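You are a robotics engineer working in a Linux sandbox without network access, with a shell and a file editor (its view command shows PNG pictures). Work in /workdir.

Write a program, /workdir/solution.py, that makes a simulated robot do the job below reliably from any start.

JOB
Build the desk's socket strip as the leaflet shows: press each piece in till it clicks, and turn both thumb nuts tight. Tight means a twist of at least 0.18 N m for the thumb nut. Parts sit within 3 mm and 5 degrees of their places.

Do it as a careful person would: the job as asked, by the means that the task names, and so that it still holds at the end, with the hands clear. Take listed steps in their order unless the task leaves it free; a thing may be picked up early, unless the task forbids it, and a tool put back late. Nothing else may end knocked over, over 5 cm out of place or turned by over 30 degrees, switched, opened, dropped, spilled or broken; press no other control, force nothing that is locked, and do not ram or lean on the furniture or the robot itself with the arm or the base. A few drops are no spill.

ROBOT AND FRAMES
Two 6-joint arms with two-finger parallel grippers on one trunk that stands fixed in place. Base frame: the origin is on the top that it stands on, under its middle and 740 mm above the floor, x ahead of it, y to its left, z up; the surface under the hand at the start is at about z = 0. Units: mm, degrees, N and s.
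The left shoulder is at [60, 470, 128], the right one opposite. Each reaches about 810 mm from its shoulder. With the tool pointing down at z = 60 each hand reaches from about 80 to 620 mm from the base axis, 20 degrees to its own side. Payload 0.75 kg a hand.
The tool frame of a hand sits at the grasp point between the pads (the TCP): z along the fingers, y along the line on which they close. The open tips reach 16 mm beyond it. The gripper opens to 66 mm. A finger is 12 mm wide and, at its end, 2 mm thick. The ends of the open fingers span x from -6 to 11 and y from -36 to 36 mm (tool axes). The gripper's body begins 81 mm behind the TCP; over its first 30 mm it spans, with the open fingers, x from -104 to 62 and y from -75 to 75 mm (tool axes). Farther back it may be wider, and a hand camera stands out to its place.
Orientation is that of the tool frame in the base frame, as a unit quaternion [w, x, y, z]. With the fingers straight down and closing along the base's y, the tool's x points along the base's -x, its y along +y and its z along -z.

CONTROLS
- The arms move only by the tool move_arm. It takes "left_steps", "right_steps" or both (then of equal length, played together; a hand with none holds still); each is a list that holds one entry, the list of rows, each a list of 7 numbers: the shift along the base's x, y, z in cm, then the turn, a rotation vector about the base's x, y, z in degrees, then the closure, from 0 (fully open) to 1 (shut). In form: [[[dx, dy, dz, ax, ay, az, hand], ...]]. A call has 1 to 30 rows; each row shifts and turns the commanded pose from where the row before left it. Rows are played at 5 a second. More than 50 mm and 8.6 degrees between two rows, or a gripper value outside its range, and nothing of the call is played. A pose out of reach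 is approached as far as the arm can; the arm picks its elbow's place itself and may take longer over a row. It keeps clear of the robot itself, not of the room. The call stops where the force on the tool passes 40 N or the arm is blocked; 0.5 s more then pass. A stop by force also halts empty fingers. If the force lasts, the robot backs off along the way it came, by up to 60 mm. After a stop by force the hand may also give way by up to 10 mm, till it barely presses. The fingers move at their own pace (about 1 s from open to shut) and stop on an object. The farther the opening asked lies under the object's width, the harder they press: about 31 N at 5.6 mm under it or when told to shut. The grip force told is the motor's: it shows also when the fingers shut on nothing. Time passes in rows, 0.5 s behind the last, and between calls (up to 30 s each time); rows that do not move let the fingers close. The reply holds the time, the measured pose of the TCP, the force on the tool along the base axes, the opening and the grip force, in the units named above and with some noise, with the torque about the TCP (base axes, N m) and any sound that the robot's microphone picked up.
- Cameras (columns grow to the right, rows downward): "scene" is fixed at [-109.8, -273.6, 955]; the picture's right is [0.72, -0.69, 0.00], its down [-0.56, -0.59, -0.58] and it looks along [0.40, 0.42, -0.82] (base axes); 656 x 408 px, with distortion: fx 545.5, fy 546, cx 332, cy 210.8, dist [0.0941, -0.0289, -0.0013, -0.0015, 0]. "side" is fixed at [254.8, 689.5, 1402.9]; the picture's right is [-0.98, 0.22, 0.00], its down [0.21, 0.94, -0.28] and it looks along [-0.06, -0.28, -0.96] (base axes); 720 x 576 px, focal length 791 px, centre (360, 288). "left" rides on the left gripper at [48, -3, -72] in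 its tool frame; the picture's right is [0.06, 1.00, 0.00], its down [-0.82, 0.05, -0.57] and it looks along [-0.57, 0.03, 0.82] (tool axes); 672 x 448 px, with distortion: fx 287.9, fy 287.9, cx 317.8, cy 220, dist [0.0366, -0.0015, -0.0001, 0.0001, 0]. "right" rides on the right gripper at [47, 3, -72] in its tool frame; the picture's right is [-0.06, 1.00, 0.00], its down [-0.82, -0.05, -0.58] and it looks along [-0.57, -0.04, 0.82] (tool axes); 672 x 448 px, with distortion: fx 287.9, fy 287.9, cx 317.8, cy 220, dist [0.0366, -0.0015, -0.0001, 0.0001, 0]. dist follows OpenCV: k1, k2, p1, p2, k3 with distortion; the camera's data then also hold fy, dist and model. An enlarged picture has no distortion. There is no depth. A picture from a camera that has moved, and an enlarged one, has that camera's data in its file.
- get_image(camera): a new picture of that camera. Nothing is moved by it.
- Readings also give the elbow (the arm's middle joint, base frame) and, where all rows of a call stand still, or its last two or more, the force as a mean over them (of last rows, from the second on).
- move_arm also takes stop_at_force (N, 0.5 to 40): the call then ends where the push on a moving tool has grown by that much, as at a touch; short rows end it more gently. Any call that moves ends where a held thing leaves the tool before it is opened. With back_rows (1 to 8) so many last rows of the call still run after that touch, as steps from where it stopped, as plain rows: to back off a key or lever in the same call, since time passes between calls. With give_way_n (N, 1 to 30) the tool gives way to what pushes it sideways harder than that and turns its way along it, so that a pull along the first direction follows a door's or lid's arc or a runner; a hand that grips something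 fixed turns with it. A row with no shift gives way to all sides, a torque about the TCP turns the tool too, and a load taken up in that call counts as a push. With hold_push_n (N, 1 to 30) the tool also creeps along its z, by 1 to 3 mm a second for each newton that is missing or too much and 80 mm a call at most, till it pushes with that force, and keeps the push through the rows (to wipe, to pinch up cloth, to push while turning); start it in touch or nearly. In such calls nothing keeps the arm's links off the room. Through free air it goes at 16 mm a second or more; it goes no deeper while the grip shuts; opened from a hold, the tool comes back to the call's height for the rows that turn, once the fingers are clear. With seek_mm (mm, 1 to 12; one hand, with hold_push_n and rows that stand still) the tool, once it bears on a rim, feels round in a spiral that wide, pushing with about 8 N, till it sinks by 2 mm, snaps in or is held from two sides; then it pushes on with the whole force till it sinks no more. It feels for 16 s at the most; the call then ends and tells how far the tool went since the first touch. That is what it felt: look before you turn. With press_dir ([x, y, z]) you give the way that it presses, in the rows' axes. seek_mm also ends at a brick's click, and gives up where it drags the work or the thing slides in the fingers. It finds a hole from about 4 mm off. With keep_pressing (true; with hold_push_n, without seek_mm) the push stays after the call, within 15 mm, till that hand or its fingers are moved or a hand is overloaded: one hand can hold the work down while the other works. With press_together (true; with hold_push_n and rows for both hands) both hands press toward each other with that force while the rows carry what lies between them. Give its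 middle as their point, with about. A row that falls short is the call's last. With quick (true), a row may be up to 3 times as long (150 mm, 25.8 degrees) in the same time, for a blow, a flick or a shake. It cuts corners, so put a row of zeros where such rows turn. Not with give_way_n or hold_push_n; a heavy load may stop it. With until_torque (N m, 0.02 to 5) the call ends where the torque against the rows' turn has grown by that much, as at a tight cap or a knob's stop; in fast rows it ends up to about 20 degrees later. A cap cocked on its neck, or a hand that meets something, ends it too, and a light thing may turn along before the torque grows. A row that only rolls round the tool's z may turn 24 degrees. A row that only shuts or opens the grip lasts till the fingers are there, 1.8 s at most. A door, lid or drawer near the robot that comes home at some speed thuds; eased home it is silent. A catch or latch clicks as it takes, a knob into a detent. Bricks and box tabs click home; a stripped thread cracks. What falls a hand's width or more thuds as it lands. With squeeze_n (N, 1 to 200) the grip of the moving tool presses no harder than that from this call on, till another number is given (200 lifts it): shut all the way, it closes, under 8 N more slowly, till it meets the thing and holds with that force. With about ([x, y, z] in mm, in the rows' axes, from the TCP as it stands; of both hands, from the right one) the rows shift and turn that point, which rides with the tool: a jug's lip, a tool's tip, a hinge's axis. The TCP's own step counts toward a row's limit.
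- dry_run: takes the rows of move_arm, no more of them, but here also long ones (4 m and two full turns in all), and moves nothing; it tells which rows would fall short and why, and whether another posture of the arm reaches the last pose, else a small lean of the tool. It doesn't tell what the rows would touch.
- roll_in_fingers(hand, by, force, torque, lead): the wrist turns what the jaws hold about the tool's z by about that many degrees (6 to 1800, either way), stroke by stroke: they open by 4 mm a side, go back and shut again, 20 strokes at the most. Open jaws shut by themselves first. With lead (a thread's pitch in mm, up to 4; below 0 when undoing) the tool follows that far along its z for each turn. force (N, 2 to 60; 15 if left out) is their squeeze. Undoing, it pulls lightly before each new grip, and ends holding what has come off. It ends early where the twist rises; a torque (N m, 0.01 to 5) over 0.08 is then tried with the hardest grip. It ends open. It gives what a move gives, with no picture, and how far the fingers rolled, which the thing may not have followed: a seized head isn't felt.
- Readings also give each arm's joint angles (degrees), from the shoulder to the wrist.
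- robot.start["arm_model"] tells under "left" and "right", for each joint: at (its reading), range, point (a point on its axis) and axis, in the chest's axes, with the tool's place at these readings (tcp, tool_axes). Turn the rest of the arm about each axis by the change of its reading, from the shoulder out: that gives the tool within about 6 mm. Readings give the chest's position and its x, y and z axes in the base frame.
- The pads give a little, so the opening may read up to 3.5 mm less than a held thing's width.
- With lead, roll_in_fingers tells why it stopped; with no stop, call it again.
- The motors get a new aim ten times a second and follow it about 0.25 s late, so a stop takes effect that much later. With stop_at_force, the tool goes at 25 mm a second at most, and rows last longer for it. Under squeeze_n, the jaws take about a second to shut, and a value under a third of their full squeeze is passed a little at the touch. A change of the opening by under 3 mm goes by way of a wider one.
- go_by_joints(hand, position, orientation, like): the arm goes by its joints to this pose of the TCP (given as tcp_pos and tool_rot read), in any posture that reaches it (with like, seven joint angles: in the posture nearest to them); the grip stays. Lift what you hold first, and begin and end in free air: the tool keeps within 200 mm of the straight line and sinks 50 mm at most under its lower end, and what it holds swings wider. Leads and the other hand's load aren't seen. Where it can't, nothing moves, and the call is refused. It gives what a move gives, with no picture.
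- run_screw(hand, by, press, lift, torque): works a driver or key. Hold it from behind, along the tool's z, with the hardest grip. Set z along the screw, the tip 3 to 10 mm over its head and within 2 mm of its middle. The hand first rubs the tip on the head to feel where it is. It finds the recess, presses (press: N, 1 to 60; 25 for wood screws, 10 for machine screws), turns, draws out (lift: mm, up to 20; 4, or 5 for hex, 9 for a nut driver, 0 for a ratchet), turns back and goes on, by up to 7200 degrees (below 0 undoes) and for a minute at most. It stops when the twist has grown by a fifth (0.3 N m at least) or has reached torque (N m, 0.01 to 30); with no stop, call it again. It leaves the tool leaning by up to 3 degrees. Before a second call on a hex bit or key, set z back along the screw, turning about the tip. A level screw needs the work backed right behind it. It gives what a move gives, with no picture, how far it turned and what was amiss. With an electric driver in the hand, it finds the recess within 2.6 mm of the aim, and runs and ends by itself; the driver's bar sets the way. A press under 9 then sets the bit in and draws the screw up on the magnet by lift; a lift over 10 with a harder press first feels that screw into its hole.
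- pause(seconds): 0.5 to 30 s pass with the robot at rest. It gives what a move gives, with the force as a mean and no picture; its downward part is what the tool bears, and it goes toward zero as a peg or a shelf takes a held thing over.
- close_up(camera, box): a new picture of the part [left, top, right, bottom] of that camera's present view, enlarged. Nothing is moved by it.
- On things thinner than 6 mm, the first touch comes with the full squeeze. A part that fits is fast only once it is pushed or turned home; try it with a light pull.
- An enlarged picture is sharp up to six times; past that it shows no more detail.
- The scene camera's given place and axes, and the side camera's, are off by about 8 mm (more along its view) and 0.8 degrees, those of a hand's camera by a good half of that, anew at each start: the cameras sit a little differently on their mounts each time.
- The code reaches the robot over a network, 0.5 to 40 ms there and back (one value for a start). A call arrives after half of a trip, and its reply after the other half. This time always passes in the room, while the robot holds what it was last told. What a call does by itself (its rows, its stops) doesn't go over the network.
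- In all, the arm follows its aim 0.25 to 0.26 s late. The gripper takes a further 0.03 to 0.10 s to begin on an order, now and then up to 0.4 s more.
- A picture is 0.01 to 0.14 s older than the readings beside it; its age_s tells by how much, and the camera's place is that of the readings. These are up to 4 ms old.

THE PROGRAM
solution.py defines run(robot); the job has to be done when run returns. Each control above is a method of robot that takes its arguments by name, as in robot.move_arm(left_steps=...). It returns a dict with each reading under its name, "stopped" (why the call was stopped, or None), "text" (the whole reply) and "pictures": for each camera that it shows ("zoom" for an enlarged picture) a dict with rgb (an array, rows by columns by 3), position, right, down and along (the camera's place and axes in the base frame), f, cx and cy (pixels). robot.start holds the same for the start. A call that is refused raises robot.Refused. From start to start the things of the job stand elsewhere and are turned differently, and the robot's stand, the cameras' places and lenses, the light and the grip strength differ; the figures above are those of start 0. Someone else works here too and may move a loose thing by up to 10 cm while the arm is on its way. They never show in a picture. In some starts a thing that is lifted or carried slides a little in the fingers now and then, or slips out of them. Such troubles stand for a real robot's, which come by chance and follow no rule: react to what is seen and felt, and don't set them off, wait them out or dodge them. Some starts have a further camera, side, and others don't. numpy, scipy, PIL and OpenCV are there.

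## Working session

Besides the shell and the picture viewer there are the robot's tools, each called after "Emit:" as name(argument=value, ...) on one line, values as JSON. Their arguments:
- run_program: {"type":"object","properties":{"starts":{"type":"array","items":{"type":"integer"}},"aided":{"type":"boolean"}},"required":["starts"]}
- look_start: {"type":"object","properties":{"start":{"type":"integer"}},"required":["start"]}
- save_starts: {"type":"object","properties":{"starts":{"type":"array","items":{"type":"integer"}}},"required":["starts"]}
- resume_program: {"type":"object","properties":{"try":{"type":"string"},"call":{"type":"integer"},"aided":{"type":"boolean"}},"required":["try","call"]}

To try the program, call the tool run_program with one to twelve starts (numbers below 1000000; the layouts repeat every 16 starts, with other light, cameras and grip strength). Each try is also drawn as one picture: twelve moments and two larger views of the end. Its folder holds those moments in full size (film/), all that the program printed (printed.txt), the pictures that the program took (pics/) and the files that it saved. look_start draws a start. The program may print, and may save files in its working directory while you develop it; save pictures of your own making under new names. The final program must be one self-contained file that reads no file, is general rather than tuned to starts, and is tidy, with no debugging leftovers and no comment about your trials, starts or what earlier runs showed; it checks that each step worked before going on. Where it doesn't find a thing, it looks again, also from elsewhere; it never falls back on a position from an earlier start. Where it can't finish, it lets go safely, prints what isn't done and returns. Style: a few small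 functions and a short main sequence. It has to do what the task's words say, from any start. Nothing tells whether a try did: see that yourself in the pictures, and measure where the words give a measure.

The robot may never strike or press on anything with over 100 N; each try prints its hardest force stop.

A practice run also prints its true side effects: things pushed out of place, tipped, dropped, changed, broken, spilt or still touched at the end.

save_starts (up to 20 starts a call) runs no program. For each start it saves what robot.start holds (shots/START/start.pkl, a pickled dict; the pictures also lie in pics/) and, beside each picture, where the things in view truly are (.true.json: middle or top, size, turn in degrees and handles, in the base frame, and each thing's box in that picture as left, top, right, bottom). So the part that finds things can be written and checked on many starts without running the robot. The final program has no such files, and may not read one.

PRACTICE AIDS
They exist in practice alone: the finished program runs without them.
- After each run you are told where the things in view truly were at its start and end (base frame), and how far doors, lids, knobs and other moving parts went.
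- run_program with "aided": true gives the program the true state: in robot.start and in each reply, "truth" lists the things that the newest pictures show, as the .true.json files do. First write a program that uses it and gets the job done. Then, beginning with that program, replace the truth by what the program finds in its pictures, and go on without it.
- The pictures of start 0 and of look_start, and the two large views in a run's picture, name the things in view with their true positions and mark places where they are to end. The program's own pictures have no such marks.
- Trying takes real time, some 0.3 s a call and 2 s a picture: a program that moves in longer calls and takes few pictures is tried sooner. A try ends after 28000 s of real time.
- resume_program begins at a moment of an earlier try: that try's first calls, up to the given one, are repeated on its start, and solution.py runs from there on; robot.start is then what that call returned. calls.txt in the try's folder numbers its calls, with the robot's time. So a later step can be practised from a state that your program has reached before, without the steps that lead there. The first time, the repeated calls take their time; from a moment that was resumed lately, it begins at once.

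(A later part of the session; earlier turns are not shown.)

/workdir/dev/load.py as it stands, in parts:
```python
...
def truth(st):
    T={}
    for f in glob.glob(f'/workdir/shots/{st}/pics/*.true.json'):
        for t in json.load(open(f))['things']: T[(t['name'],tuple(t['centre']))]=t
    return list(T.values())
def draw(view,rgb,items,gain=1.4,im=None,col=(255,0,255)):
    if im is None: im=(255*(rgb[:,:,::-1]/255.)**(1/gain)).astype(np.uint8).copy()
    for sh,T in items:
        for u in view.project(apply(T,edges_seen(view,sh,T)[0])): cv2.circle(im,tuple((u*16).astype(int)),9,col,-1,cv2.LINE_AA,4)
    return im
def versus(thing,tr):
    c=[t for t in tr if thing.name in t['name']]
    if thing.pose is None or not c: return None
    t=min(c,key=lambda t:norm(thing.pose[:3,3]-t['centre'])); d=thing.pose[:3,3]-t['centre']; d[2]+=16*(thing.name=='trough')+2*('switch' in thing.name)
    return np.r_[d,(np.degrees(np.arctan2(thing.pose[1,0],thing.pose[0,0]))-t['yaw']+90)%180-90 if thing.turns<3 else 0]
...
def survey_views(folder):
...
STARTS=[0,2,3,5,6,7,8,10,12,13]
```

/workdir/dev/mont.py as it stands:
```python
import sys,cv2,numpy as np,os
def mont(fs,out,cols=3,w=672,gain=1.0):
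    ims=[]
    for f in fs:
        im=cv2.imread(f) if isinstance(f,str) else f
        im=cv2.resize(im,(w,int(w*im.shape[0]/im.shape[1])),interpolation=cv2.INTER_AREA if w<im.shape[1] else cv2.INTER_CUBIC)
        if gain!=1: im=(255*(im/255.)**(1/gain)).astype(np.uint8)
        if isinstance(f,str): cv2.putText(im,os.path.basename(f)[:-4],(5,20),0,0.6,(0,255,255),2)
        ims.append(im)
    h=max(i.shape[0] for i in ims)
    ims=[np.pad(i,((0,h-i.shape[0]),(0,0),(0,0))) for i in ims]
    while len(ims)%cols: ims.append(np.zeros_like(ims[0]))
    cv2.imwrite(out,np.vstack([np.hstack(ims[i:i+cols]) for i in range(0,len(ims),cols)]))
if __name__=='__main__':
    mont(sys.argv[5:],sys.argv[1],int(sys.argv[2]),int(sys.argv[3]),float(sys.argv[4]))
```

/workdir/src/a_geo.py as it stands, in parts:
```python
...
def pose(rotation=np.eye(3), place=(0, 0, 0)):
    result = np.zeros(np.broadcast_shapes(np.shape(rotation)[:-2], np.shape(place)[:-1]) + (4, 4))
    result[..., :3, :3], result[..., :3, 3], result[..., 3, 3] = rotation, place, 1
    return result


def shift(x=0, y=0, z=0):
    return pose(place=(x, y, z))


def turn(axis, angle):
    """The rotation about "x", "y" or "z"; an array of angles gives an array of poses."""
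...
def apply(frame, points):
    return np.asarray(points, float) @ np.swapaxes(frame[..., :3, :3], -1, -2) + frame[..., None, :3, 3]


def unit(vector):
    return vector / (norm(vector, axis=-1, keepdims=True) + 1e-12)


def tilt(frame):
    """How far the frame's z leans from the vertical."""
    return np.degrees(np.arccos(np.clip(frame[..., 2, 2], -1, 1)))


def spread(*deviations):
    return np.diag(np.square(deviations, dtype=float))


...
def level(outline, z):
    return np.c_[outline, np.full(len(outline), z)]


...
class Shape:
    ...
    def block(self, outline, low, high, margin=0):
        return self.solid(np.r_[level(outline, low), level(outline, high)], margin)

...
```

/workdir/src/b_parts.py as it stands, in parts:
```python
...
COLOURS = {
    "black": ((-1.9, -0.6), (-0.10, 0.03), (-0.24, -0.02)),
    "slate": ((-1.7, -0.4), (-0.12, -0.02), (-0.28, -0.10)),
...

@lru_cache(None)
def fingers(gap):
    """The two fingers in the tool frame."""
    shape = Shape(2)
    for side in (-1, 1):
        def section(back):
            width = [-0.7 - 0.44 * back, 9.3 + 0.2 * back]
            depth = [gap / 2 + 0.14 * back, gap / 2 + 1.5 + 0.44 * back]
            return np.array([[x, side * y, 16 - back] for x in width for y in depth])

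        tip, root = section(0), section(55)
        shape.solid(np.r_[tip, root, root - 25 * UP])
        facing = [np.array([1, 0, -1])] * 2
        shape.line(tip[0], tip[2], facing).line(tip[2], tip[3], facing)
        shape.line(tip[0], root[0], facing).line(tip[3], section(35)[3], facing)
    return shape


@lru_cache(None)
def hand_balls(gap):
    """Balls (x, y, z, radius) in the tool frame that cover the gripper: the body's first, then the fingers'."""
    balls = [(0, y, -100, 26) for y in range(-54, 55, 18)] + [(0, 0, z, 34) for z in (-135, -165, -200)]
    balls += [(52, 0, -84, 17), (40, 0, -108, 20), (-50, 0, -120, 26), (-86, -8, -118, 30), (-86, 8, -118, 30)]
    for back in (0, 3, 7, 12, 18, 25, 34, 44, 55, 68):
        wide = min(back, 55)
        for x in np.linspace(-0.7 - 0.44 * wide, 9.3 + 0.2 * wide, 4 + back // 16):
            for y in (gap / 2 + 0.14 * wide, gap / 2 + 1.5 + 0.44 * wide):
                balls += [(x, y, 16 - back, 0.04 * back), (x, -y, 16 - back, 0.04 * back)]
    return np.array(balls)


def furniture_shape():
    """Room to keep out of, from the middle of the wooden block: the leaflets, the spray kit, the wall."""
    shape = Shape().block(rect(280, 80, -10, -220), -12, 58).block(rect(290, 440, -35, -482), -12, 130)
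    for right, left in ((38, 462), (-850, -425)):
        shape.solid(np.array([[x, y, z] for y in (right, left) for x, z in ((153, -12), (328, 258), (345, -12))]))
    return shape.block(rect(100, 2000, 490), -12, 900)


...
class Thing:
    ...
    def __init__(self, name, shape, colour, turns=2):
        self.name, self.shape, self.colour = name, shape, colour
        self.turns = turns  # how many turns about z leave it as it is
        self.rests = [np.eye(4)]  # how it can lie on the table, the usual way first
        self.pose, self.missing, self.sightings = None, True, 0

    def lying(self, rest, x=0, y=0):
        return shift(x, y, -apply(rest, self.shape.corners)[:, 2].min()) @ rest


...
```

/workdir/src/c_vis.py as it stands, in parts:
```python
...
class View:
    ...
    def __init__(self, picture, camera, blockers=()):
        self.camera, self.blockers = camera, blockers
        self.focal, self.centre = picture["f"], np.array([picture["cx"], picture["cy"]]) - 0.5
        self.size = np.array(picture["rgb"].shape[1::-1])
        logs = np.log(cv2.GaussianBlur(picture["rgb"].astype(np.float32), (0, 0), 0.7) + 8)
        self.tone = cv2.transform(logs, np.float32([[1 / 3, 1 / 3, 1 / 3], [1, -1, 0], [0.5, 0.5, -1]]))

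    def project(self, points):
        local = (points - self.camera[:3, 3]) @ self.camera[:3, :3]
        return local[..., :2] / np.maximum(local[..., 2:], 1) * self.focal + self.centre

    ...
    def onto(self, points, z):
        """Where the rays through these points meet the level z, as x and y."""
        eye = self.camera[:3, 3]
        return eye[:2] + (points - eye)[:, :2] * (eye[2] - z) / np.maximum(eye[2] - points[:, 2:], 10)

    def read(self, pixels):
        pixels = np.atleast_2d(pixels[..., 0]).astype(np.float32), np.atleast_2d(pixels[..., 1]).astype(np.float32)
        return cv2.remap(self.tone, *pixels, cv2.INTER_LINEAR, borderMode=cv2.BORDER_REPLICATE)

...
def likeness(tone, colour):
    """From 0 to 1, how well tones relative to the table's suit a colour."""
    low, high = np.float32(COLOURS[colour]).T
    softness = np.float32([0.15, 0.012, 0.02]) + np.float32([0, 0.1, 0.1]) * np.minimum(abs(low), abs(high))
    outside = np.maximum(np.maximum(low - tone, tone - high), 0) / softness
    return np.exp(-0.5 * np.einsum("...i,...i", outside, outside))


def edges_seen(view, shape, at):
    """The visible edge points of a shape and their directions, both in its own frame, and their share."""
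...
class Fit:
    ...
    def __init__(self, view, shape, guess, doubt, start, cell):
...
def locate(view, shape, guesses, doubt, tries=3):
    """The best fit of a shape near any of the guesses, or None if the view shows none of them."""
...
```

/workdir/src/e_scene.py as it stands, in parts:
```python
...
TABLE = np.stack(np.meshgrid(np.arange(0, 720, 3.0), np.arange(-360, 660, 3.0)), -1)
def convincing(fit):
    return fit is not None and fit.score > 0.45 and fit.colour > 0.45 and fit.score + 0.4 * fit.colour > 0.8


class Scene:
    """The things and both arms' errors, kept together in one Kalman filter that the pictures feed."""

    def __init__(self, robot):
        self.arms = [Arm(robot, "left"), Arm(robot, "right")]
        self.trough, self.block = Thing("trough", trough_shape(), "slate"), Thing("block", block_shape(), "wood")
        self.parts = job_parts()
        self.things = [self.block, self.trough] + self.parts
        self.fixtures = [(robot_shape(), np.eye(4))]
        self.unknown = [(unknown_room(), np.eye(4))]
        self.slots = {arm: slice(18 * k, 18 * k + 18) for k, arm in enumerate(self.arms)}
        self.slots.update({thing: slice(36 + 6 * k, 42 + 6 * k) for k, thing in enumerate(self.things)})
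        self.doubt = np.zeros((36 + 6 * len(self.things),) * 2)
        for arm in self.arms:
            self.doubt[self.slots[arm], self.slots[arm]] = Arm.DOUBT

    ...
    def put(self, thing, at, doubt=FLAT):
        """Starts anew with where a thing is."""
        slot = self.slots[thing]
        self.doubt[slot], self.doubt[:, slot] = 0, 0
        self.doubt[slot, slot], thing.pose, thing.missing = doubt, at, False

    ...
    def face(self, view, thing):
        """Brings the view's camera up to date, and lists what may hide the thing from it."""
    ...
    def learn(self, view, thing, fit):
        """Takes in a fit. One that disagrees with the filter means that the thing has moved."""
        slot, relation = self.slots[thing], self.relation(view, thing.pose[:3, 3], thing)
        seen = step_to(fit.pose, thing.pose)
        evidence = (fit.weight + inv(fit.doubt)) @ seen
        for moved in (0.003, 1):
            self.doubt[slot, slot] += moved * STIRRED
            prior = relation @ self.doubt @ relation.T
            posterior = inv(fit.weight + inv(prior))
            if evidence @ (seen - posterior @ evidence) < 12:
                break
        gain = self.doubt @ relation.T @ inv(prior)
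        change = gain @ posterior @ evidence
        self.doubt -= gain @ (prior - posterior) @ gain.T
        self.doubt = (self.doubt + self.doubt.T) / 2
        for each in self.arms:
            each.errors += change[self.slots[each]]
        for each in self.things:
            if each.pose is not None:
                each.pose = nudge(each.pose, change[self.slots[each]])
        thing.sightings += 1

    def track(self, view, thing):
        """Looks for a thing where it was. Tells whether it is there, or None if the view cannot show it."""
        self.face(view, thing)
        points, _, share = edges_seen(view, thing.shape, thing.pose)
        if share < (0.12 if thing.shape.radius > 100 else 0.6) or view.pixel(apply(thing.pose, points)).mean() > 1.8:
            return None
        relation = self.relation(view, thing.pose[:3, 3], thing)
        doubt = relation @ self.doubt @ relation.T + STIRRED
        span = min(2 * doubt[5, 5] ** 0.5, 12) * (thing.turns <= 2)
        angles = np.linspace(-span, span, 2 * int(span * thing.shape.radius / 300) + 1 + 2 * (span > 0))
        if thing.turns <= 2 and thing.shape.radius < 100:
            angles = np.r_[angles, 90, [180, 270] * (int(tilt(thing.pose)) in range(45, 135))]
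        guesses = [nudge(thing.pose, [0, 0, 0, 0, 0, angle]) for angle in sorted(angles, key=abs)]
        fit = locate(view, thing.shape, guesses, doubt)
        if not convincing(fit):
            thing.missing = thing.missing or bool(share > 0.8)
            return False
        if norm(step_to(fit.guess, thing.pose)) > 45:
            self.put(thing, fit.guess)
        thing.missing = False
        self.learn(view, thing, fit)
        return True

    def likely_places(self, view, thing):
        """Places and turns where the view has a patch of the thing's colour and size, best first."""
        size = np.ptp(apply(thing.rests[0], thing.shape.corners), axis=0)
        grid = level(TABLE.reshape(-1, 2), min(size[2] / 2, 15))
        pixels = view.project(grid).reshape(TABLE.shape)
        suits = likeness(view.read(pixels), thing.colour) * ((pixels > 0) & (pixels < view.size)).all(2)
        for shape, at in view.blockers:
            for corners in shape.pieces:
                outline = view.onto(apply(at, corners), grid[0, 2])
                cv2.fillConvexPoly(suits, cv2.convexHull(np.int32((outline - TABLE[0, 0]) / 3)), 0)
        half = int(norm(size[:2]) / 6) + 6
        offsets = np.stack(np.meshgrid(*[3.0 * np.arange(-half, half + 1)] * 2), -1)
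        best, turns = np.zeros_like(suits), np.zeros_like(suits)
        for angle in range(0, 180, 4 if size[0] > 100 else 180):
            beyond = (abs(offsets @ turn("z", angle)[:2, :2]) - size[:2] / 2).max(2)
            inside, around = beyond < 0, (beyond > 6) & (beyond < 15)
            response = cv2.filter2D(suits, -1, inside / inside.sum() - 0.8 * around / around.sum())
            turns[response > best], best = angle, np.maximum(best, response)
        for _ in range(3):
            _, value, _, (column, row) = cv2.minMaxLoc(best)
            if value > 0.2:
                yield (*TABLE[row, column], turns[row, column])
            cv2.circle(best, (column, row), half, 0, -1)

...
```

View /workdir/start0/pics/000_scene.png

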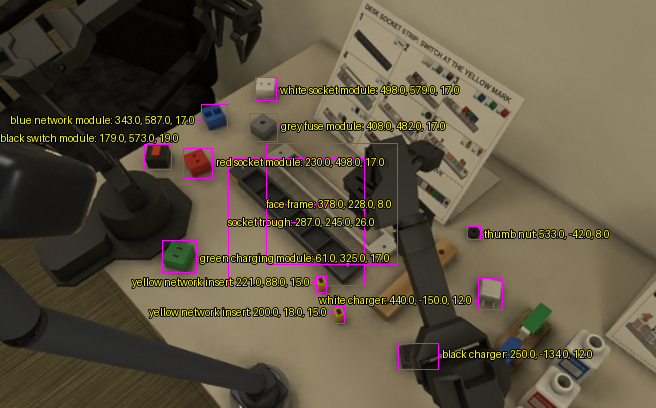

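```bash
cd /workdir; ls v | head -50; ls runs/009_start0; ls runs/009_start0/pics | head -30; cat runs/009_start0/log.txt; python3 - <<'E'
import json,glob
T={}
for f in glob.glob('/workdir/shots/0/pics/*.true.json'):
    d=json.load(open(f)); print(d.keys())
    for t in d['things']: T[(t['name'],tuple(t['centre']))]=t
for t in T.values(): print(t)
E
cat dev/t12.py dev/t13.py
```

```text
a.png
b.png
leaf.png
scene0.png
scene12.png
scene6.png
side0.png
side12.png
side6.png
calls.pkl
calls.txt
film
film.png
log.txt
pics
printed.txt
solution.py
000_left.json
000_left.png
000_right.json
000_right.png
000_scene.json
000_scene.png
000_side.json
000_side.png
001_zoom.json
001_zoom.png
002_zoom.json
002_zoom.png
007_zoom.json
007_zoom.png
009_zoom.json
009_zoom.png
012_zoom.json
012_zoom.png
014_zoom.json
014_zoom.png
020_zoom.json
020_zoom.png
022_zoom.json
022_zoom.png
025_zoom.json
025_zoom.png
027_zoom.json
027_zoom.png
030_zoom.json
030_zoom.png
True [ 1.16 -2.22  5.7 ]
True [ 2.97  2.41 -5.72]
right 310 -110 True [ 285.9 -103.5  329.4] [  65.9    23.83   44.3   -16.9   103.87 -119.1 ] 11.0
right 130 -110 True [ 153.6 -103.7  334.4] [  80.75   17.53   50.62  -10.22  109.83 -103.24] 13.1
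right 520 -110 True [ 401.8 -102.7  325.2] [  57.92   29.92   40.85  -28.2    90.36 -126.92] 16.2
right True [ 305.8 -169.2  321.8] [ 46.32  12.78  59.72   8.74  97.68 -41.36] 21.1
left 310 130 True [284.5 124.3 338.9] [-64.77  20.75  46.62  16.71 105.07 120.8 ] 34.1
left 130 130 True [153.1 124.6 349.2] [-80.5   13.96  52.25  10.71 111.18 103.6 ] 36.2
left 520 130 True [396.4 125.1 332.9] [-56.76  24.75  46.97  27.46  88.71 127.79] 39.1
left 520 420 True [398.6 407.1 339.5] [-18.83  -9.19  84.55  14.94  74.32 145.18] 42.4
left 310 420 True [285.6 407.6 341.8] [-25.41 -17.96  85.85  11.74  98.1  142.56] 44.5
left 130 420 True [154.1 406.6 348.3] [-52.73 -30.9   89.96  11.9  118.32 118.75] 46.6
left True [299.6 214.8 299.2] [-55.45  19.49  57.08  17.08 116.73  55.86] 50.5
dict_keys(['time_s', 'things'])
dict_keys(['time_s', 'things'])
dict_keys(['time_s', 'things'])
dict_keys(['time_s', 'things'])
{'name': 'socket trough', 'centre': [287.0, 245.0, 26.0], 'size': [370.0, 58.0, 52.0], 'yaw': -91.0, 'tilt': 0, 'foot_top_z': [0.0, 52.0], 'box': [-45, -22, 338, 75]}
{'name': 'face frame', 'centre': [378.0, 228.0, 8.0], 'size': [370.0, 58.0, 16.0], 'yaw': -92.0, 'tilt': 0, 'foot_top_z': [0.0, 16.0], 'box': [-7, 59, 315, 154]}
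{'name': 'black switch module', 'centre': [179.0, 573.0, 19.0], 'size': [45.0, 45.0, 38.0], 'yaw': 138.0, 'tilt': 0, 'foot_top_z': [0.0, 38.0]}
{'name': 'grey fuse module', 'centre': [408.0, 482.0, 17.0], 'size': [45.0, 45.0, 34.0], 'yaw': -84.0, 'tilt': 0, 'foot_top_z': [0.0, 34.0], 'box': [346, 132, 385, 174]}
{'name': 'white socket module', 'centre': [498.0, 579.0, 17.0], 'size': [45.0, 45.0, 34.0], 'yaw': -47.0, 'tilt': 0, 'foot_top_z': [0.0, 34.0], 'box': [397, 195, 429, 241]}
{'name': 'red socket module', 'centre': [230.0, 498.0, 17.0], 'size': [45.0, 45.0, 34.0], 'yaw': 77.0, 'tilt': 0, 'foot_top_z': [0.0, 34.0], 'box': [378, -13, 435, 12]}
{'name': 'green charging module', 'centre': [61.0, 325.0, 17.0], 'size': [45.0, 45.0, 34.0], 'yaw': -61.0, 'tilt': 0, 'foot_top_z': [0.0, 34.0]}
{'name': 'blue network module', 'centre': [343.0, 587.0, 17.0], 'size': [45.0, 45.0, 34.0], 'yaw': -17.0, 'tilt': 0, 'foot_top_z': [0.0, 34.0], 'box': [431, 78, 498, 136]}
{'name': 'thumb nut', 'centre': [533.0, -42.0, 8.0], 'size': [26.0, 26.0, 16.0], 'yaw': -21.0, 'tilt': 0, 'foot_top_z': [0.0, 16.0], 'box': [-6, 189, 21, 207]}
{'name': 'yellow network insert', 'centre': [200.0, 18.0, 15.0], 'size': [15.0, 17.0, 30.0], 'yaw': -21.0, 'tilt': 0, 'foot_top_z': [0.0, 30.0]}
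{'name': 'thumb nut', 'centre': [448.0, 22.0, 8.0], 'size': [26.0, 26.0, 16.0], 'yaw': -4.0, 'tilt': 0, 'foot_top_z': [0.0, 16.0], 'box': [10, 137, 40, 159]}
{'name': 'yellow network insert', 'centre': [221.0, 88.0, 15.0], 'size': [15.0, 17.0, 30.0], 'yaw': -22.0, 'tilt': 0, 'foot_top_z': [0.0, 30.0]}
{'name': 'white charger', 'centre': [440.0, -150.0, 12.0], 'size': [37.0, 24.0, 56.0], 'yaw': 120.0, 'tilt': 90, 'foot_top_z': [0.0, 24.0]}
{'name': 'black charger', 'centre': [250.0, -134.0, 12.0], 'size': [37.0, 24.0, 66.0], 'yaw': -126.0, 'tilt': 90, 'foot_top_z': [0.0, 24.0]}
{'name': 'orange fuse carrier', 'centre': [383.0, 13.0, 15.0], 'size': [16.0, 16.0, 30.0], 'yaw': 100.0, 'tilt': 0, 'foot_top_z': [0.0, 30.0], 'box': [-36, 89, 2, 105]}
{'name': 'red spray head', 'centre': [251.0, -240.0, 37.0], 'size': [34.0, 74.0, 58.0], 'yaw': -90.0, 'tilt': 0, 'foot_top_z': [8.0, 66.0]}
from load import *
class Fake:
    def close_up(s,camera,box): return {'pictures':{'zoom':s.pic}}
st=int(sys.argv[1]); D=pickle.load(open(f'/workdir/runs/005_start{st}/log.pkl','rb')); rb=Fake(); rb.start=pickle.load(open(f'/workdir/shots/{st}/start.pkl','rb'))
sc=Scene(rb); tr=truth(st); ims=[]; done=set()
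for k,(h,r,p,_,_) in enumerate(D['log']):
    if k%3: continue
    arm=sc.arms[h=='right']; arm.take(r); rb.pic=p; t0=time.time()
    if h not in done: print(arm.find_mount(),arm.mount[:3,3]); done.add(h)
    v=sc.snap(arm); n0={t:t.sightings for t in sc.things}; sc.scan(v)
    if sc.block.pose is not None and len(sc.fixtures)<2: sc.fixtures.append((furniture_shape(),pose(place=sc.block.pose[:3,3])))
    print(k,h,f'{time.time()-t0:.1f}s',' '.join(f"{t.name.split()[0][:3]}{t.name.split()[-1][:1]}{'?'*t.missing}:"+('-' if versus(t,tr) is None else f'{norm(versus(t,tr)[:3]):.0f}/{versus(t,tr)[3]:.0f}') for t in sc.things))
    im=None
    for t in sc.things:
        if t.pose is not None: sc.face(v,t); im=draw(v,p['rgb'],[(t.shape,t.pose)],im=im,col=(0,0,255) if t.missing else (255,0,255) if t.sightings!=n0[t] else (255,255,0))
    if im is not None: ims.append(im)
for a in sc.arms: print(a.errors)
print(sc.block.pose[:3,3])
mont(ims,'/workdir/v/a.png',3,660)
from load import *
import collections
rec=collections.defaultdict(list); out=[]
_loc=locate
def locate(view,shape,guesses,doubt,tries=3):
    f=_loc(view,shape,guesses,doubt,tries); globals()['lastfit']=f; return f
import load; load.locate=locate
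load.convincing=lambda f: f is not None and f.score>.45
for st in STARTS:
    sc,V=survey_views(f'009_start{st}'); tr=truth(st); used=[]
    for th in sc.things[1:]:
        t=[t for t in tr if th.name in t['name'] and t not in used][0]; used.append(t); sc.put(th,true_pose(th,t),spread(.5,.5,.2,.1,.1,.5))
    V=[V[k] for k in (1,0,2,3,5,4,6,7,8,9,10)]
    for rep in range(2):
      for v in V:
        for th in [sc.trough,sc.parts[6]]+(sc.parts[:6]+sc.parts[7:] if rep else []):
            r=sc.track(v,th)
            if r is None or not rep: continue
            f=lastfit
            if f is None or f.score==0: continue
            sp,col=skin_seen(v,th.shape,f.pose); m=col==list(COLOURS).index(th.colour)
            if m.any(): rec[th.name].append((st,v.arm.side,f.score,f.colour,f.share,v.pixel(f.pose[:3,3]),v.read(sp[m])[0],v.arm.table_tone))
    print(st,[a.table_tone for a in sc.arms],'err',np.array([norm(versus(t,tr)[:3]) for t in sc.things[1:]]).round(0).astype(int))
    out.append((st,[a.errors for a in sc.arms]))
pickle.dump((dict(rec),out),open('/workdir/dev/stats.pkl','wb'))
for n,R in rec.items():
    T=np.concatenate([r[6] for r in R if r[2]>.5])
    print(n[:14].ljust(14),len(R),'score',np.percentile([r[2] for r in R],[5,25,50,90]),'col',np.percentile([r[3] for r in R],[5,25,50]),*[np.percentile(T[:,k],[4,20,80,96]) for k in range(3)])
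```

```bash
cd /workdir; python3 - <<'E'
import re
p='src/b_parts.py'; s=open(p).read()
a=s.index('    "black": (('); b=s.index('}\nPITCH')
s=s[:a]+'''    "black": ((-1.9, -0.55), (-0.10, 0.04), (-0.24, 0.03)),
    "slate": ((-1.7, -0.45), (-0.12, 0.00), (-0.28, -0.04)),
    "grey": ((-1.0, -0.05), (-0.10, -0.01), (-0.22, -0.05)),
    "white": ((-0.45, 0.6), (-0.07, -0.01), (-0.16, -0.03)),
    "red": ((-1.4, -0.2), (0.45, 1.30), (0.20, 0.62)),
    "green": ((-1.4, -0.2), (-1.00, -0.25), (-0.05, 0.25)),
    "blue": ((-1.5, -0.2), (-0.90, -0.13), (-1.40, -0.40)),
    "yellow": ((-1.3, 0.1), (0.05, 0.26), (0.48, 1.90)),
    "orange": ((-1.1, 0.0), (0.34, 1.00), (0.42, 1.40)),
    "wood": ((-0.8, 0.2), (0.14, 0.40), (0.25, 0.65)),
'''+s[b:]
s=s.replace("self.pose, self.missing, self.sightings = None, True, 0","self.pose, self.missing = None, True")
open(p,'w').write(s)
p='src/e_scene.py'; s=open(p).read()
a=s.index('    def likely_places')
s=s[:a]+'''    def fits_near(self, view, thing, x, y, angle, tumbled):
        """Fits of the thing, lying on the table near this place."""
        self.face(view, thing)
        relation = self.relation(view, np.array([x, y, 0]))
        doubt = relation @ self.doubt @ relation.T + spread(7, 7, 0.2, 0.1, 0.1, 5)
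        for rest in thing.rests if tumbled else thing.rests[:1]:
            angles = np.arange(0, 360 / (1 if 45 < tilt(rest) < 135 else thing.turns), 7.5)
            if thing.long:
                angles = angle + np.arange(-4, 5, 2)
            fit = locate(view, thing.shape, shift(x, y) @ turn("z", angles) @ thing.lying(rest), doubt)
            if convincing(fit) and fit.share > 0.7:
                yield fit

    def find(self, thing, views, tumbled=False):
        """Looks all over the views for a thing. It counts as found if most of those that show the place agree."""
        places = []
        for view in views:
            self.face(view, thing)
            places += [(value, view, place) for value, *place in likely_places(view, thing)]
        places.sort(key=lambda item: -item[0])
        found = [(fit, view) for _, view, place in places[:6] for fit in self.fits_near(view, thing, *place, tumbled)]
        for fit, view in sorted(found, key=lambda item: -item[0].merit)[:3]:
            self.put(thing, fit.guess)
            self.face(view, thing)
            self.learn(view, thing, fit)
            others = [other for other in views if other is not view]
            others.sort(key=lambda other: -edges_seen(other, thing.shape, thing.pose)[2])
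            votes = [self.track(other, thing) for other in others[:None if thing.long else 4]]
            if votes.count(True) + 1 > votes.count(False):
                thing.missing = False
                return True
        thing.pose, thing.missing = None, True
        return False
'''
s=s.replace('''class Scene:''','''def likely_places(view, thing):
    """Where the view has patches of the thing's colour and size: how good each is, its x and y, and its turn."""
    size = np.ptp(apply(thing.rests[0], thing.shape.corners), axis=0)
    cell, height = (6, 3)[not thing.long], min(size[2] / 2, 15)
    table = TABLE[::cell // 3, ::cell // 3]
    grid = level(table.reshape(-1, 2), height)
    pixels = view.project(grid).reshape(table.shape)
    suits = likeness(view.read(pixels), thing.colour) * ((pixels > 0) & (pixels < view.size)).all(2)
    for shape, at in view.blockers:
        for corners in shape.pieces:
            outline = view.onto(apply(at, corners), height)
            cv2.fillConvexPoly(suits, cv2.convexHull(np.int32((outline - table[0, 0]) / cell)), 0)
    half = int((norm(size[:2]) / 2 + 18) / cell)
    offsets = np.stack(np.meshgrid(*[cell * np.arange(-half, half + 1)] * 2), -1)
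    best, turns = np.zeros_like(suits), np.zeros_like(suits)
    for angle in range(0, 180, 4 if thing.long else 180):
        beyond = (abs(offsets @ turn("z", angle)[:2, :2]) - size[:2] / 2).max(2)
        inside, around = beyond < 0, (beyond > 6) & (beyond < 15)
        response = cv2.filter2D(suits, -1, inside / inside.sum() - 0.8 * around / around.sum())
        turns[response > best], best = angle, np.maximum(best, response)
    steepness = unit(view.camera[:3, 3] - grid)[:, 2].reshape(best.shape)
    best = best * np.clip((steepness - 0.5) / 0.4, 0, 1)
    for _ in range(3):
        _, value, _, (column, row) = cv2.minMaxLoc(best)
        if value > 0.15:
            yield value, *table[row, column], turns[row, column]
        cv2.circle(best, (column, row), half, 0, -1)


class Scene:''')
s=s.replace("        thing.sightings += 1\n","")
s=s.replace("0.12 if thing.shape.radius > 100 else 0.6","0.12 if thing.long else 0.6").replace("thing.turns <= 2 and thing.shape.radius < 100","thing.turns <= 2 and not thing.long")
open(p,'w').write(s)
p='src/b_parts.py'; s=open(p).read()
s=s.replace("        self.name, self.shape, self.colour = name, shape, colour\n","        self.name, self.shape, self.colour, self.long = name, shape, colour, shape.radius > 100\n")
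open(p,'w').write(s)
E
cat > dev/t14.py <<'E'
from load import *
for st in map(int,sys.argv[1:]) if sys.argv[1:] else STARTS:
    sc,V=survey_views(f'009_start{st}'); tr=truth(st); t0=time.process_time()
    order=["slate","wood","red","green","blue","yellow","white","grey","black","orange"]
    things=sorted(sc.things,key=lambda t:(not t.long,order.index(t.colour)))
    for th in things:
        sc.find(th,V)
        if th is sc.block and th.pose is not None: sc.fixtures.append((furniture_shape(),pose(place=sc.block.pose[:3,3])))
    print(st,f'{time.process_time()-t0:.0f}s',sc.block.pose is not None and sc.block.pose[:2,3].round(),' '.join(f"{t.name.split()[0][:3]}{t.name.split()[-1][:1]}:"+('MISSING' if versus(t,tr) is None else f'{norm(versus(t,tr)[:3]):.0f}/{versus(t,tr)[3]:.0f}') for t in sc.things[1:]),flush=True)
E
cd dev; (python3 t14.py 0 2 3 5 6 > /tmp/a.txt 2>&1 &  python3 t14.py 7 8 10 12 13 > /tmp/b.txt 2>&1; wait); cat /tmp/a.txt /tmp/b.txt
```

```text
0 37s [357. -30.] trot:10/0 blam:MISSING grem:MISSING whim:8/2 redm:9/-0 grem:13/0 blum:6/-0 facf:71/-0 thun:12/0 thun:11/0 yeli:9/-9 yeli:9/-4 orac:10/0 whic:233/-34 blac:5/0
2 38s [370.  35.] trot:5/1 blam:11/-0 grem:MISSING whim:308/-5 redm:5/0 grem:10/0 blum:10/1 facf:MISSING thun:10/0 thun:13/0 yeli:3/-0 yeli:3/-2 orac:5/0 whic:6/-2 blac:13/0
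3 45s [313. -77.] trot:2/-0 blam:4/0 grem:5/-89 whim:3/-1 redm:3/1 grem:7/0 blum:4/-0 facf:1/-0 thun:5/0 thun:9/0 yeli:8/-8 yeli:9/0 orac:4/0 whic:10/-0 blac:12/0
5 40s [ 362. -125.] trot:1/-2 blam:8/-1 grem:5/89 whim:9/-1 redm:8/-2 grem:7/-1 blum:13/-0 facf:8/-2 thun:11/0 thun:12/0 yeli:12/-1 yeli:5/-2 orac:12/0 whic:6/-2 blac:26/-1
6 36s [ 357. -118.] trot:2/-0 blam:2/-0 grem:1/-1 whim:2/-1 redm:2/-1 grem:3/-0 blum:3/-1 facf:3/-0 thun:9/0 thun:9/0 yeli:9/-1 yeli:MISSING orac:4/0 whic:9/-1 blac:11/-0
7 35s [365. -22.] trot:1/-0 blam:10/0 grem:6/-1 whim:2/1 redm:10/-0 grem:3/-1 blum:7/1 facf:4/0 thun:9/0 thun:4/0 yeli:5/-4 yeli:10/80 orac:3/0 whic:6/1 blac:5/1
8 39s [ 369. -120.] trot:4/0 blam:5/-1 grem:2/-89 whim:3/0 redm:5/0 grem:7/-0 blum:8/1 facf:4/-1 thun:3/0 thun:10/0 yeli:8/-7 yeli:3/-2 orac:13/0 whic:5/-0 blac:6/-0
10 44s [ 371. -118.] trot:4/1 blam:6/0 grem:10/-90 whim:11/-1 redm:8/0 grem:9/1 blum:4/0 facf:MISSING thun:4/0 thun:11/0 yeli:9/88 yeli:5/11 orac:10/0 whic:576/37 blac:18/1
12 42s [ 368. -110.] trot:2/1 blam:6/1 grem:4/-89 whim:3/1 redm:6/0 grem:7/0 blum:6/-0 facf:2/-0 thun:3/0 thun:8/0 yeli:8/2 yeli:MISSING orac:3/0 whic:6/1 blac:23/-0
13 37s [ 367. -126.] trot:5/-1 blam:10/-0 grem:12/89 whim:7/-1 redm:10/-1 grem:9/-1 blum:11/1 facf:6/-1 thun:3/0 thun:5/0 yeli:4/-2 yeli:9/-7 orac:4/0 whic:13/-1 blac:12/-1
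```

```bash
cd /workdir; python3 - <<'E'
p='src/e_scene.py'; s=open(p).read()
a=s.index('            self.put(thing, fit.guess)\n            self.face(view, thing)'); b=s.index('                thing.missing = False\n                return True')
s=s[:a]+'''            self.put(thing, fit.pose, spread(6, 6, 0.2, 0.1, 0.1, 3))
            views = sorted(views, key=lambda other: (other is not view, -edges_seen(other, thing.shape, thing.pose)[2]))
            votes = [self.track(other, thing) for other in views[:None if thing.long else 5]]
            if votes.count(True) > votes.count(False):
'''+s[b:]
open(p,'w').write(s)
E
cat > dev/t15.py <<'E'
from load import *
import load
st=int(sys.argv[1]); names=sys.argv[2:]
sc,V=survey_views(f'009_start{st}'); tr=truth(st)
order=["slate","wood","red","green","blue","yellow","white","grey","black","orange"]
things=sorted(sc.things,key=lambda t:(not t.long,order.index(t.colour)))
_loc=locate; ims=[]; cur=[None]
def loc(view,shape,guesses,doubt,tries=3):
    f=_loc(view,shape,guesses,doubt,tries)
    if cur[0] and f and f.score:
        print(cur[0].name[:9],V.index(view),len(guesses),f.pose[:3,3].round(),f'{np.degrees(np.arctan2(f.pose[1,0],f.pose[0,0])):.0f} s{f.score:.2f} c{f.colour:.2f} sh{f.share:.2f} m{f.merit:.1f}')
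        im=draw(view,view.rgb,[(shape,f.pose)]); u=view.project(apply(f.pose,shape.corners)); lo=(u.min(0)-20).clip(0).astype(int); hi=(u.max(0)+20).astype(int)
        if len(ims)<12: ims.append(im if cur[0].long else im[lo[1]:hi[1],lo[0]:hi[0]])
    return f
load.locate=loc
for th in things:
    cur[0]=th if any(n in th.name for n in names) else None
    if cur[0]: print([(t['centre'],t['yaw']) for t in tr if th.name in t['name']])
    r=sc.find(th,V)
    if cur[0]: print('->',r,versus(th,tr))
    if th is sc.block and th.pose is not None: sc.fixtures.append((furniture_shape(),pose(place=sc.block.pose[:3,3])))
    if names[-1] in th.name and 'yellow' not in th.name: break
mont(ims,'/workdir/v/a.png',3 if th.long else 6,500 if th.long else 200)
E
cd dev; rm -f ../v/a.png; python3 t15.py 2 frame;  python3 t15.py 10 frame; python3 t15.py 0 frame
```

```text
[([407.0, 264.0, 8.0], -91.0)]
face fram 7 5 [295. 497.   8.] 175 s0.10 c0.71 sh0.69 m-5.0
face fram 3 5 [219. -72.  15.] 6 s0.08 c0.54 sh1.00 m-7.9
face fram 8 5 [240. 562.   6.] 90 s0.14 c0.47 sh0.92 m-7.0
face fram 0 5 [162.  42.  10.] 153 s0.08 c0.54 sh0.75 m-7.1
face fram 9 5 [144. 578.  12.] 136 s0.12 c0.68 sh0.96 m-5.6
face fram 1 5 [107. 102.  12.] 102 s0.17 c0.70 sh0.89 m-4.4
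-> False None
[([410.0, 127.0, 8.0], -111.0)]
face fram 4 5 [ 82. 136.   4.] 120 s0.03 c0.89 sh0.56 m-4.3
face fram 9 5 [198. 169.  11.] 123 s0.11 c0.56 sh0.96 m-7.0
face fram 8 5 [306. 168.  13.] 88 s0.16 c0.26 sh0.77 m-7.0
face fram 9 5 [291. 383.   9.] 110 s0.04 c0.57 sh0.64 m-7.0
face fram 4 5 [298. 376.  11.] 108 s0.04 c0.71 sh0.96 m-7.4
face fram 1 5 [139.  37.   9.] 119 s0.33 c0.55 sh0.56 m-1.4
-> False None
[([378.0, 228.0, 8.0], -92.0)]
face fram 7 5 [323. 301.   8.] 86 s0.61 c0.85 sh0.66 m5.4
face fram 10 5 [319. 218.   7.] 83 s0.29 c0.63 sh0.43 m-1.6
face fram 4 5 [324. 239.   6.] 83 s0.31 c0.64 sh0.63 m-1.3
face fram 1 5 [103. 106.  13.] 105 s0.14 c0.63 sh0.88 m-5.6
face fram 7 5 [422. 467.   7.] 55 s0.15 c0.43 sh0.96 m-6.5
face fram 9 5 [101. 105.  11.] 87 s0.02 c0.65 sh0.71 m-7.2
-> False None
```

View /workdir/v/a.png

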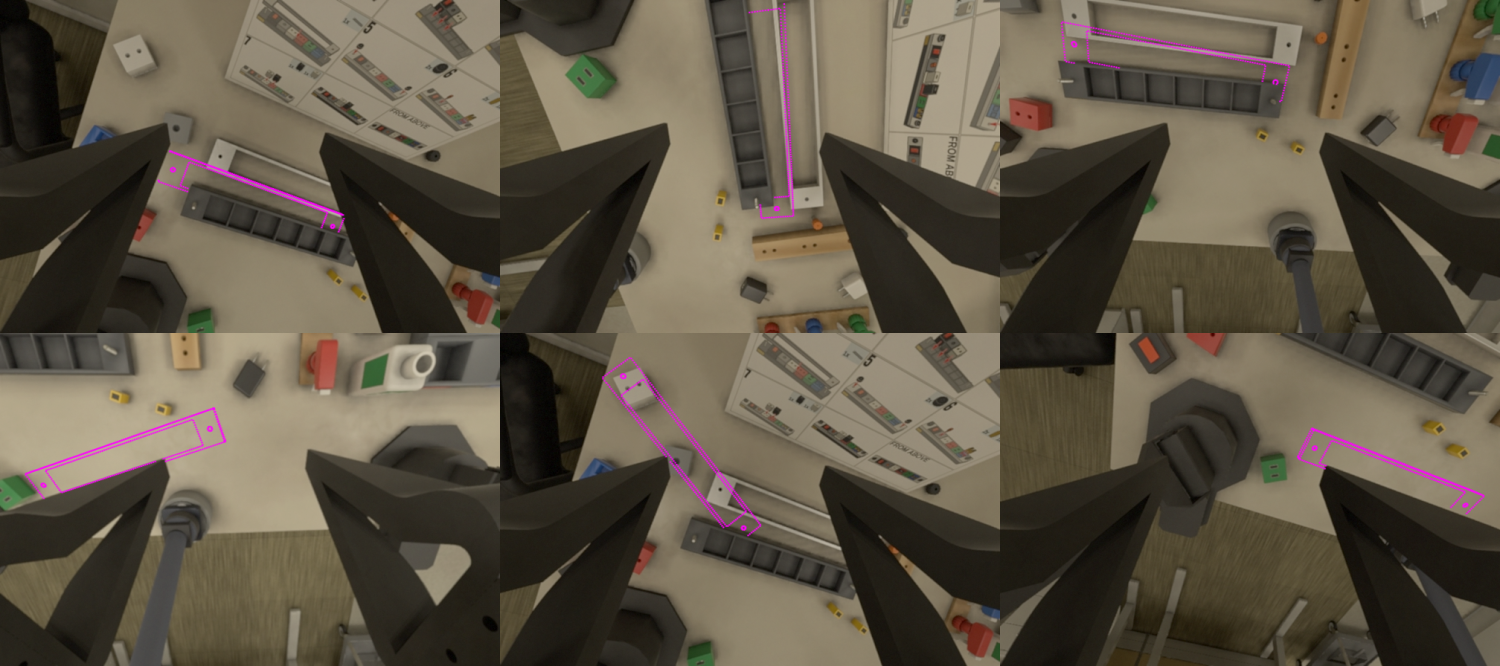

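```bash
cd /workdir; python3 - <<'E'
p='src/e_scene.py'; s=open(p).read()
a=s.index('def likely_places'); b=s.index('class Scene:')
s=s[:a]+'''@lru_cache(None)
def stencil(thing, angle):
    """Weights over the table's cells: for the thing's footprint, and against a band around it."""
    half = int(thing.shape.radius / 3) + 7
    inside = np.zeros((2 * half + 1,) * 2, np.uint8)
    for corners in thing.shape.pieces:
        outline = apply(turn("z", angle) @ thing.rests[0], corners)[:, :2] / 3 + half
        cv2.fillConvexPoly(inside, cv2.convexHull(np.int32(outline.round())), 1)
    around = abs(cv2.distanceTransform(1 - inside, cv2.DIST_L2, 3) - 3.5) < 2
    return np.float32(inside / inside.sum() - 0.9 * around / around.sum())


def likely_places(view, thing):
    """Where the view has patches of the thing's colour and size: how good each is, its x and y, and its turn."""
    grid = level(TABLE.reshape(-1, 2), min(thing.lying(thing.rests[0])[2, 3] * 1.5, 20))
    pixels = view.project(grid).reshape(TABLE.shape)
    suits = likeness(view.read(pixels), thing.colour) * ((pixels > 0) & (pixels < view.size)).all(2)
    for shape, at in view.blockers:
        for corners in shape.pieces:
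            outline = view.onto(apply(at, corners), grid[0, 2])
            cv2.fillConvexPoly(suits, cv2.convexHull(np.int32((outline - TABLE[0, 0]) / 3)), 0)
    angles = range(0, 180, 5 if thing.long else 180)
    responses = np.array([cv2.filter2D(suits, -1, stencil(thing, angle)) for angle in angles])
    steepness = unit(view.camera[:3, 3] - grid)[:, 2].reshape(suits.shape)
    best = responses.max(0) * np.clip((steepness - 0.5) / 0.4, 0, 1)
    for _ in range(3):
        _, value, _, (column, row) = cv2.minMaxLoc(best)
        if value > 0.12:
            yield value, *TABLE[row, column], angles[responses[:, row, column].argmax()]
        cv2.circle(best, (column, row), min(int(thing.shape.radius / 3) + 2, 15), 0, -1)


'''+s[b:]
open(p,'w').write(s)
p='src/b_parts.py'; s=open(p).read()
s=s.replace('"white": ((-0.45, 0.6), (-0.07, -0.01), (-0.16, -0.03))','"white": ((-0.45, 0.6), (-0.07, -0.01), (-0.16, -0.05))')
open(p,'w').write(s)
E
cd dev; (python3 t14.py 0 2 3 5 6 > /tmp/a.txt 2>&1 &  python3 t14.py 7 8 10 12 13 > /tmp/b.txt 2>&1; wait); cat /tmp/a.txt /tmp/b.txt
```

```text
0 44s [349. -35.] trot:8/-2 blam:MISSING grem:6/89 whim:8/1 redm:8/-3 grem:11/-2 blum:3/-1 facf:13/-2 thun:13/0 thun:16/0 yeli:13/-6 yeli:12/13 orac:13/0 whic:18/-2 blac:20/-1
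2 43s [368.  31.] trot:10/1 blam:7/-1 grem:MISSING whim:311/-5 redm:5/-1 grem:7/-1 blum:8/-0 facf:3/0 thun:6/0 thun:12/0 yeli:1/-0 yeli:4/-2 orac:4/0 whic:4/-2 blac:12/0
3 41s [313. -87.] trot:7/-0 blam:3/-0 grem:4/-90 whim:3/-1 redm:2/1 grem:7/0 blum:2/-0 facf:5/-0 thun:9/0 thun:8/0 yeli:12/-8 yeli:11/2 orac:1/0 whic:13/-0 blac:13/0
5 40s [ 364. -124.] trot:4/-2 blam:10/-1 grem:7/89 whim:9/-1 redm:8/-1 grem:3/-1 blum:12/0 facf:3/-1 thun:4/0 thun:7/0 yeli:7/-6 yeli:2/-2 orac:9/0 whic:5/-2 blac:23/-1
6 40s [ 362. -126.] trot:5/-0 blam:3/-0 grem:2/0 whim:2/-1 redm:3/-1 grem:3/-0 blum:4/-1 facf:3/-0 thun:10/0 thun:11/0 yeli:11/-1 yeli:MISSING orac:4/0 whic:8/-1 blac:12/-1
7 46s [364. -24.] trot:5/-0 blam:7/0 grem:4/-1 whim:2/1 redm:8/-0 grem:5/-1 blum:5/1 facf:3/0 thun:4/0 thun:7/0 yeli:7/-89 yeli:7/-14 orac:3/0 whic:7/1 blac:5/1
8 43s [ 368. -121.] trot:7/0 blam:4/-1 grem:2/-90 whim:5/0 redm:6/-0 grem:6/-0 blum:8/1 facf:3/-1 thun:6/0 thun:3/0 yeli:4/-7 yeli:3/1 orac:9/0 whic:2/0 blac:6/-0
10 43s [ 369. -115.] trot:8/1 blam:6/0 grem:9/-90 whim:7/0 redm:10/0 grem:9/1 blum:7/1 facf:9/1 thun:2/0 thun:8/0 yeli:7/-0 yeli:11/85 orac:11/0 whic:8/0 blac:16/1
12 44s [ 369. -118.] trot:7/0 blam:5/1 grem:2/90 whim:2/0 redm:7/-0 grem:5/-0 blum:4/-1 facf:3/-0 thun:1/0 thun:5/0 yeli:3/-7 yeli:5/1 orac:2/0 whic:3/-0 blac:21/-1
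13 41s [ 361. -127.] trot:14/-1 blam:5/-1 grem:7/-1 whim:1/-0 redm:6/88 grem:2/-1 blum:7/-0 facf:5/-1 thun:6/0 thun:11/0 yeli:4/-1 yeli:3/-3 orac:3/0 whic:10/-1 blac:12/-1
```

```bash
cd /workdir/dev; rm -f ../v/a.png; (python3 t15.py 6 yellow white > /tmp/a.txt; python3 t15.py 12 black >/dev/null) & python3 t15.py 2 "white sock" | tail -14;  wait; head -24 /tmp/a.txt; python3 t15.py 0 switch
```

```text
[([241.0, 546.0, 17.0], -12.0)]
white soc 4 24 [182. 245.  16.] 163 s0.71 c0.69 sh0.90 m4.2
white soc 10 24 [180. 245.  16.] 162 s0.71 c0.80 sh0.97 m4.9
white soc 9 24 [179. 246.  16.] 72 s0.77 c0.90 sh1.00 m6.3
white soc 10 24 [146. 109.  18.] 118 s0.44 c0.68 sh0.86 m0.8
white soc 4 24 [156. 121.  16.] 20 s0.40 c0.47 sh1.00 m-0.8
white soc 8 24 [244. 552.  17.] 169 s0.66 c0.52 sh0.94 m2.7
white soc 9 6 [179. 246.  15.] 72 s0.77 c0.90 sh1.00 m6.3
white soc 1 4 [184. 239.  14.] 163 s0.66 c0.59 sh1.00 m3.2
white soc 5 4 [183. 245.  16.] 163 s0.67 c0.95 sh1.00 m5.3
white soc 6 4 [183. 244.  15.] 163 s0.77 c0.73 sh1.00 m5.4
-> True [ -58.07 -304.64   -1.25   -5.19]
[([476.0, -222.0, 15.0], 22.0), ([485.0, -293.0, 15.0], 100.0)]
yellow ne 2 24 [ 471. -228.   15.] 21 s0.94 c0.92 sh1.00 m8.1
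yellow ne 6 24 [ 473. -229.   12.] 17 s0.75 c0.98 sh1.00 m6.1
yellow ne 4 24 [ 471. -227.   13.] 21 s0.77 c0.90 sh0.97 m5.2
yellow ne 2 24 [ 478. -300.   16.] 99 s0.86 c0.91 sh0.70 m6.0
yellow ne 4 24 [ 474. -232.    7.] 23 s0.81 c0.96 sh0.99 m6.7
yellow ne 10 24 [ 470. -222.   20.] 24 s0.64 c0.58 sh1.00 m2.8
yellow ne 2 4 [ 471. -228.   14.] 21 s0.95 c0.92 sh1.00 m8.2
yellow ne 6 4 [ 473. -230.   11.] 18 s0.75 c0.99 sh1.00 m6.1
yellow ne 10 4 [ 473. -231.   14.] 19 s0.61 c0.73 sh1.00 m2.8
yellow ne 4 4 [ 473. -231.   10.] 23 s0.79 c0.96 sh0.99 m6.5
-> True [-2.4  -9.84 -0.38 -0.97]
[([476.0, -222.0, 15.0], 22.0), ([485.0, -293.0, 15.0], 100.0)]
yellow ne 2 24 [ 478. -301.   16.] 99 s0.88 c0.92 sh0.67 m6.0
yellow ne 4 24 [ 456. -142.   14.] -0 s0.28 c0.37 sh0.64 m-2.2
yellow ne 6 24 [ 432. -145.   13.] 165 s0.49 c0.38 sh0.30 m-0.1
yellow ne 4 24 [ 377. -142.   14.] 13 s0.23 c0.40 sh0.70 m-2.4
yellow ne 4 24 [ 363. -141.   16.] 92 s0.30 c0.40 sh0.66 m-1.9
-> False None
[([407.0, 388.0, 17.0], 110.0)]
white soc 7 24 [410. 386.  18.] 109 s0.90 c0.97 sh1.00 m7.6
white soc 8 24 [409. 386.  17.] 108 s0.78 c0.95 sh1.00 m6.7
white soc 7 24 [543. 413.  19.] 110 s0.53 c0.97 sh1.00 m3.5
white soc 1 24 [ 43. -71.  17.] 88 s0.42 c0.72 sh1.00 m0.9
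[([179.0, 573.0, 19.0], 138.0)]
black swi 0 24 [ 223. -137.   17.] 60 s0.35 c0.66 sh1.00 m-0.6
black swi 1 24 [ 227. -129.   15.] 54 s0.48 c0.46 sh1.00 m0.2
black swi 2 24 [ 226. -138.   18.] 47 s0.31 c0.62 sh1.00 m-1.4
black swi 5 24 [ 228. -115.   15.] 51 s0.36 c0.41 sh0.85 m-1.7
black swi 7 24 [546. 659.  18.] 88 s0.46 c0.81 sh0.64 m1.6
black swi 6 24 [425.   1.  17.] 25 s0.27 c0.43 sh1.00 m-3.0
-> False None
```

View /workdir/v/a.png

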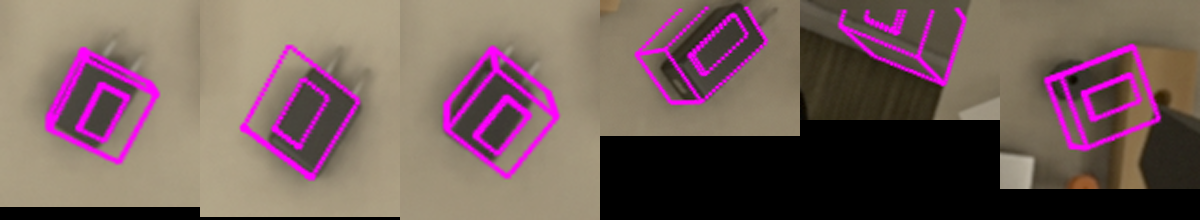

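```bash
cd /workdir/dev; cat > t16.py <<'E'
from load import *
mine=[t.name for t in Scene.__init__.__globals__['job_parts']()]+['trough']
for st in (0,6,12,3):
    tr=truth(st); ref=[t for t in tr if 'red spray' in t['name']][0]['centre']
    print(st,ref,[(t['name'],(np.array(t['centre'])-[*ref[:2],0]).astype(int).tolist(),np.int32(t['size']).tolist(),int(t['yaw'])) for t in tr if not any(m in t['name'] for m in mine)] if st in(0,6) else '')
for st in [0]+list(range(2,15)):
    tr=truth(st); t=[t for t in tr if 'trough' in t['name']][0]; f=[t for t in tr if 'frame' in t['name']][0]
    print(st,t['centre'][:2],t['yaw'],f['centre'][:2],f['yaw'],'far:',[(t['name'][:8],*np.int32(t['centre'][:2]).tolist()) for t in tr if any(m in t['name'] for m in mine) and t['centre'][1]<-60])
sc,V=survey_views('009_start6')
sc.find(sc.trough,V); sc.find(sc.block,V); v=V[2]; sc.track(v,sc.block); sc.face(v,None); B=pose(place=sc.block.pose[:3,3]); print(B[:3,3])
ims=[]
for v in (V[0],V[2]):
    sc.track(v,sc.block); sc.face(v,None); im=draw(v,v.rgb,[])
    for c in furniture_shape().pieces[:3]:
        for u in v.project(apply(B,c)): cv2.circle(im,tuple(u.astype(int)),3,(255,0,255),-1)
    ims.append(im)
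mont(ims,'/workdir/v/a.png',2,750)
E
rm -f ../v/a.png; python3 t16.py
```

```text
0 [251.0, -240.0, 37.0] [('red spray head', [0, 0, 37], [34, 74, 58], -90)]
6 [251.0, -340.0, 37.0] [('red spray head', [0, 0, 37], [34, 74, 58], -90)]Traceback (most recent call last):
  File "/workdir/dev/t16.py", line 4, in <module>
    tr=truth(st); ref=[t for t in tr if 'red spray' in t['name']][0]['centre']
                      ~~~~~~~~~~~~~~~~~~~~~~~~~~~~~~~~~~~~~~~~~~~^^^
IndexError: list index out of range
```

View /workdir/v/a.png

```text
The path /workdir/v/a.png does not exist. Please provide a valid path.
```

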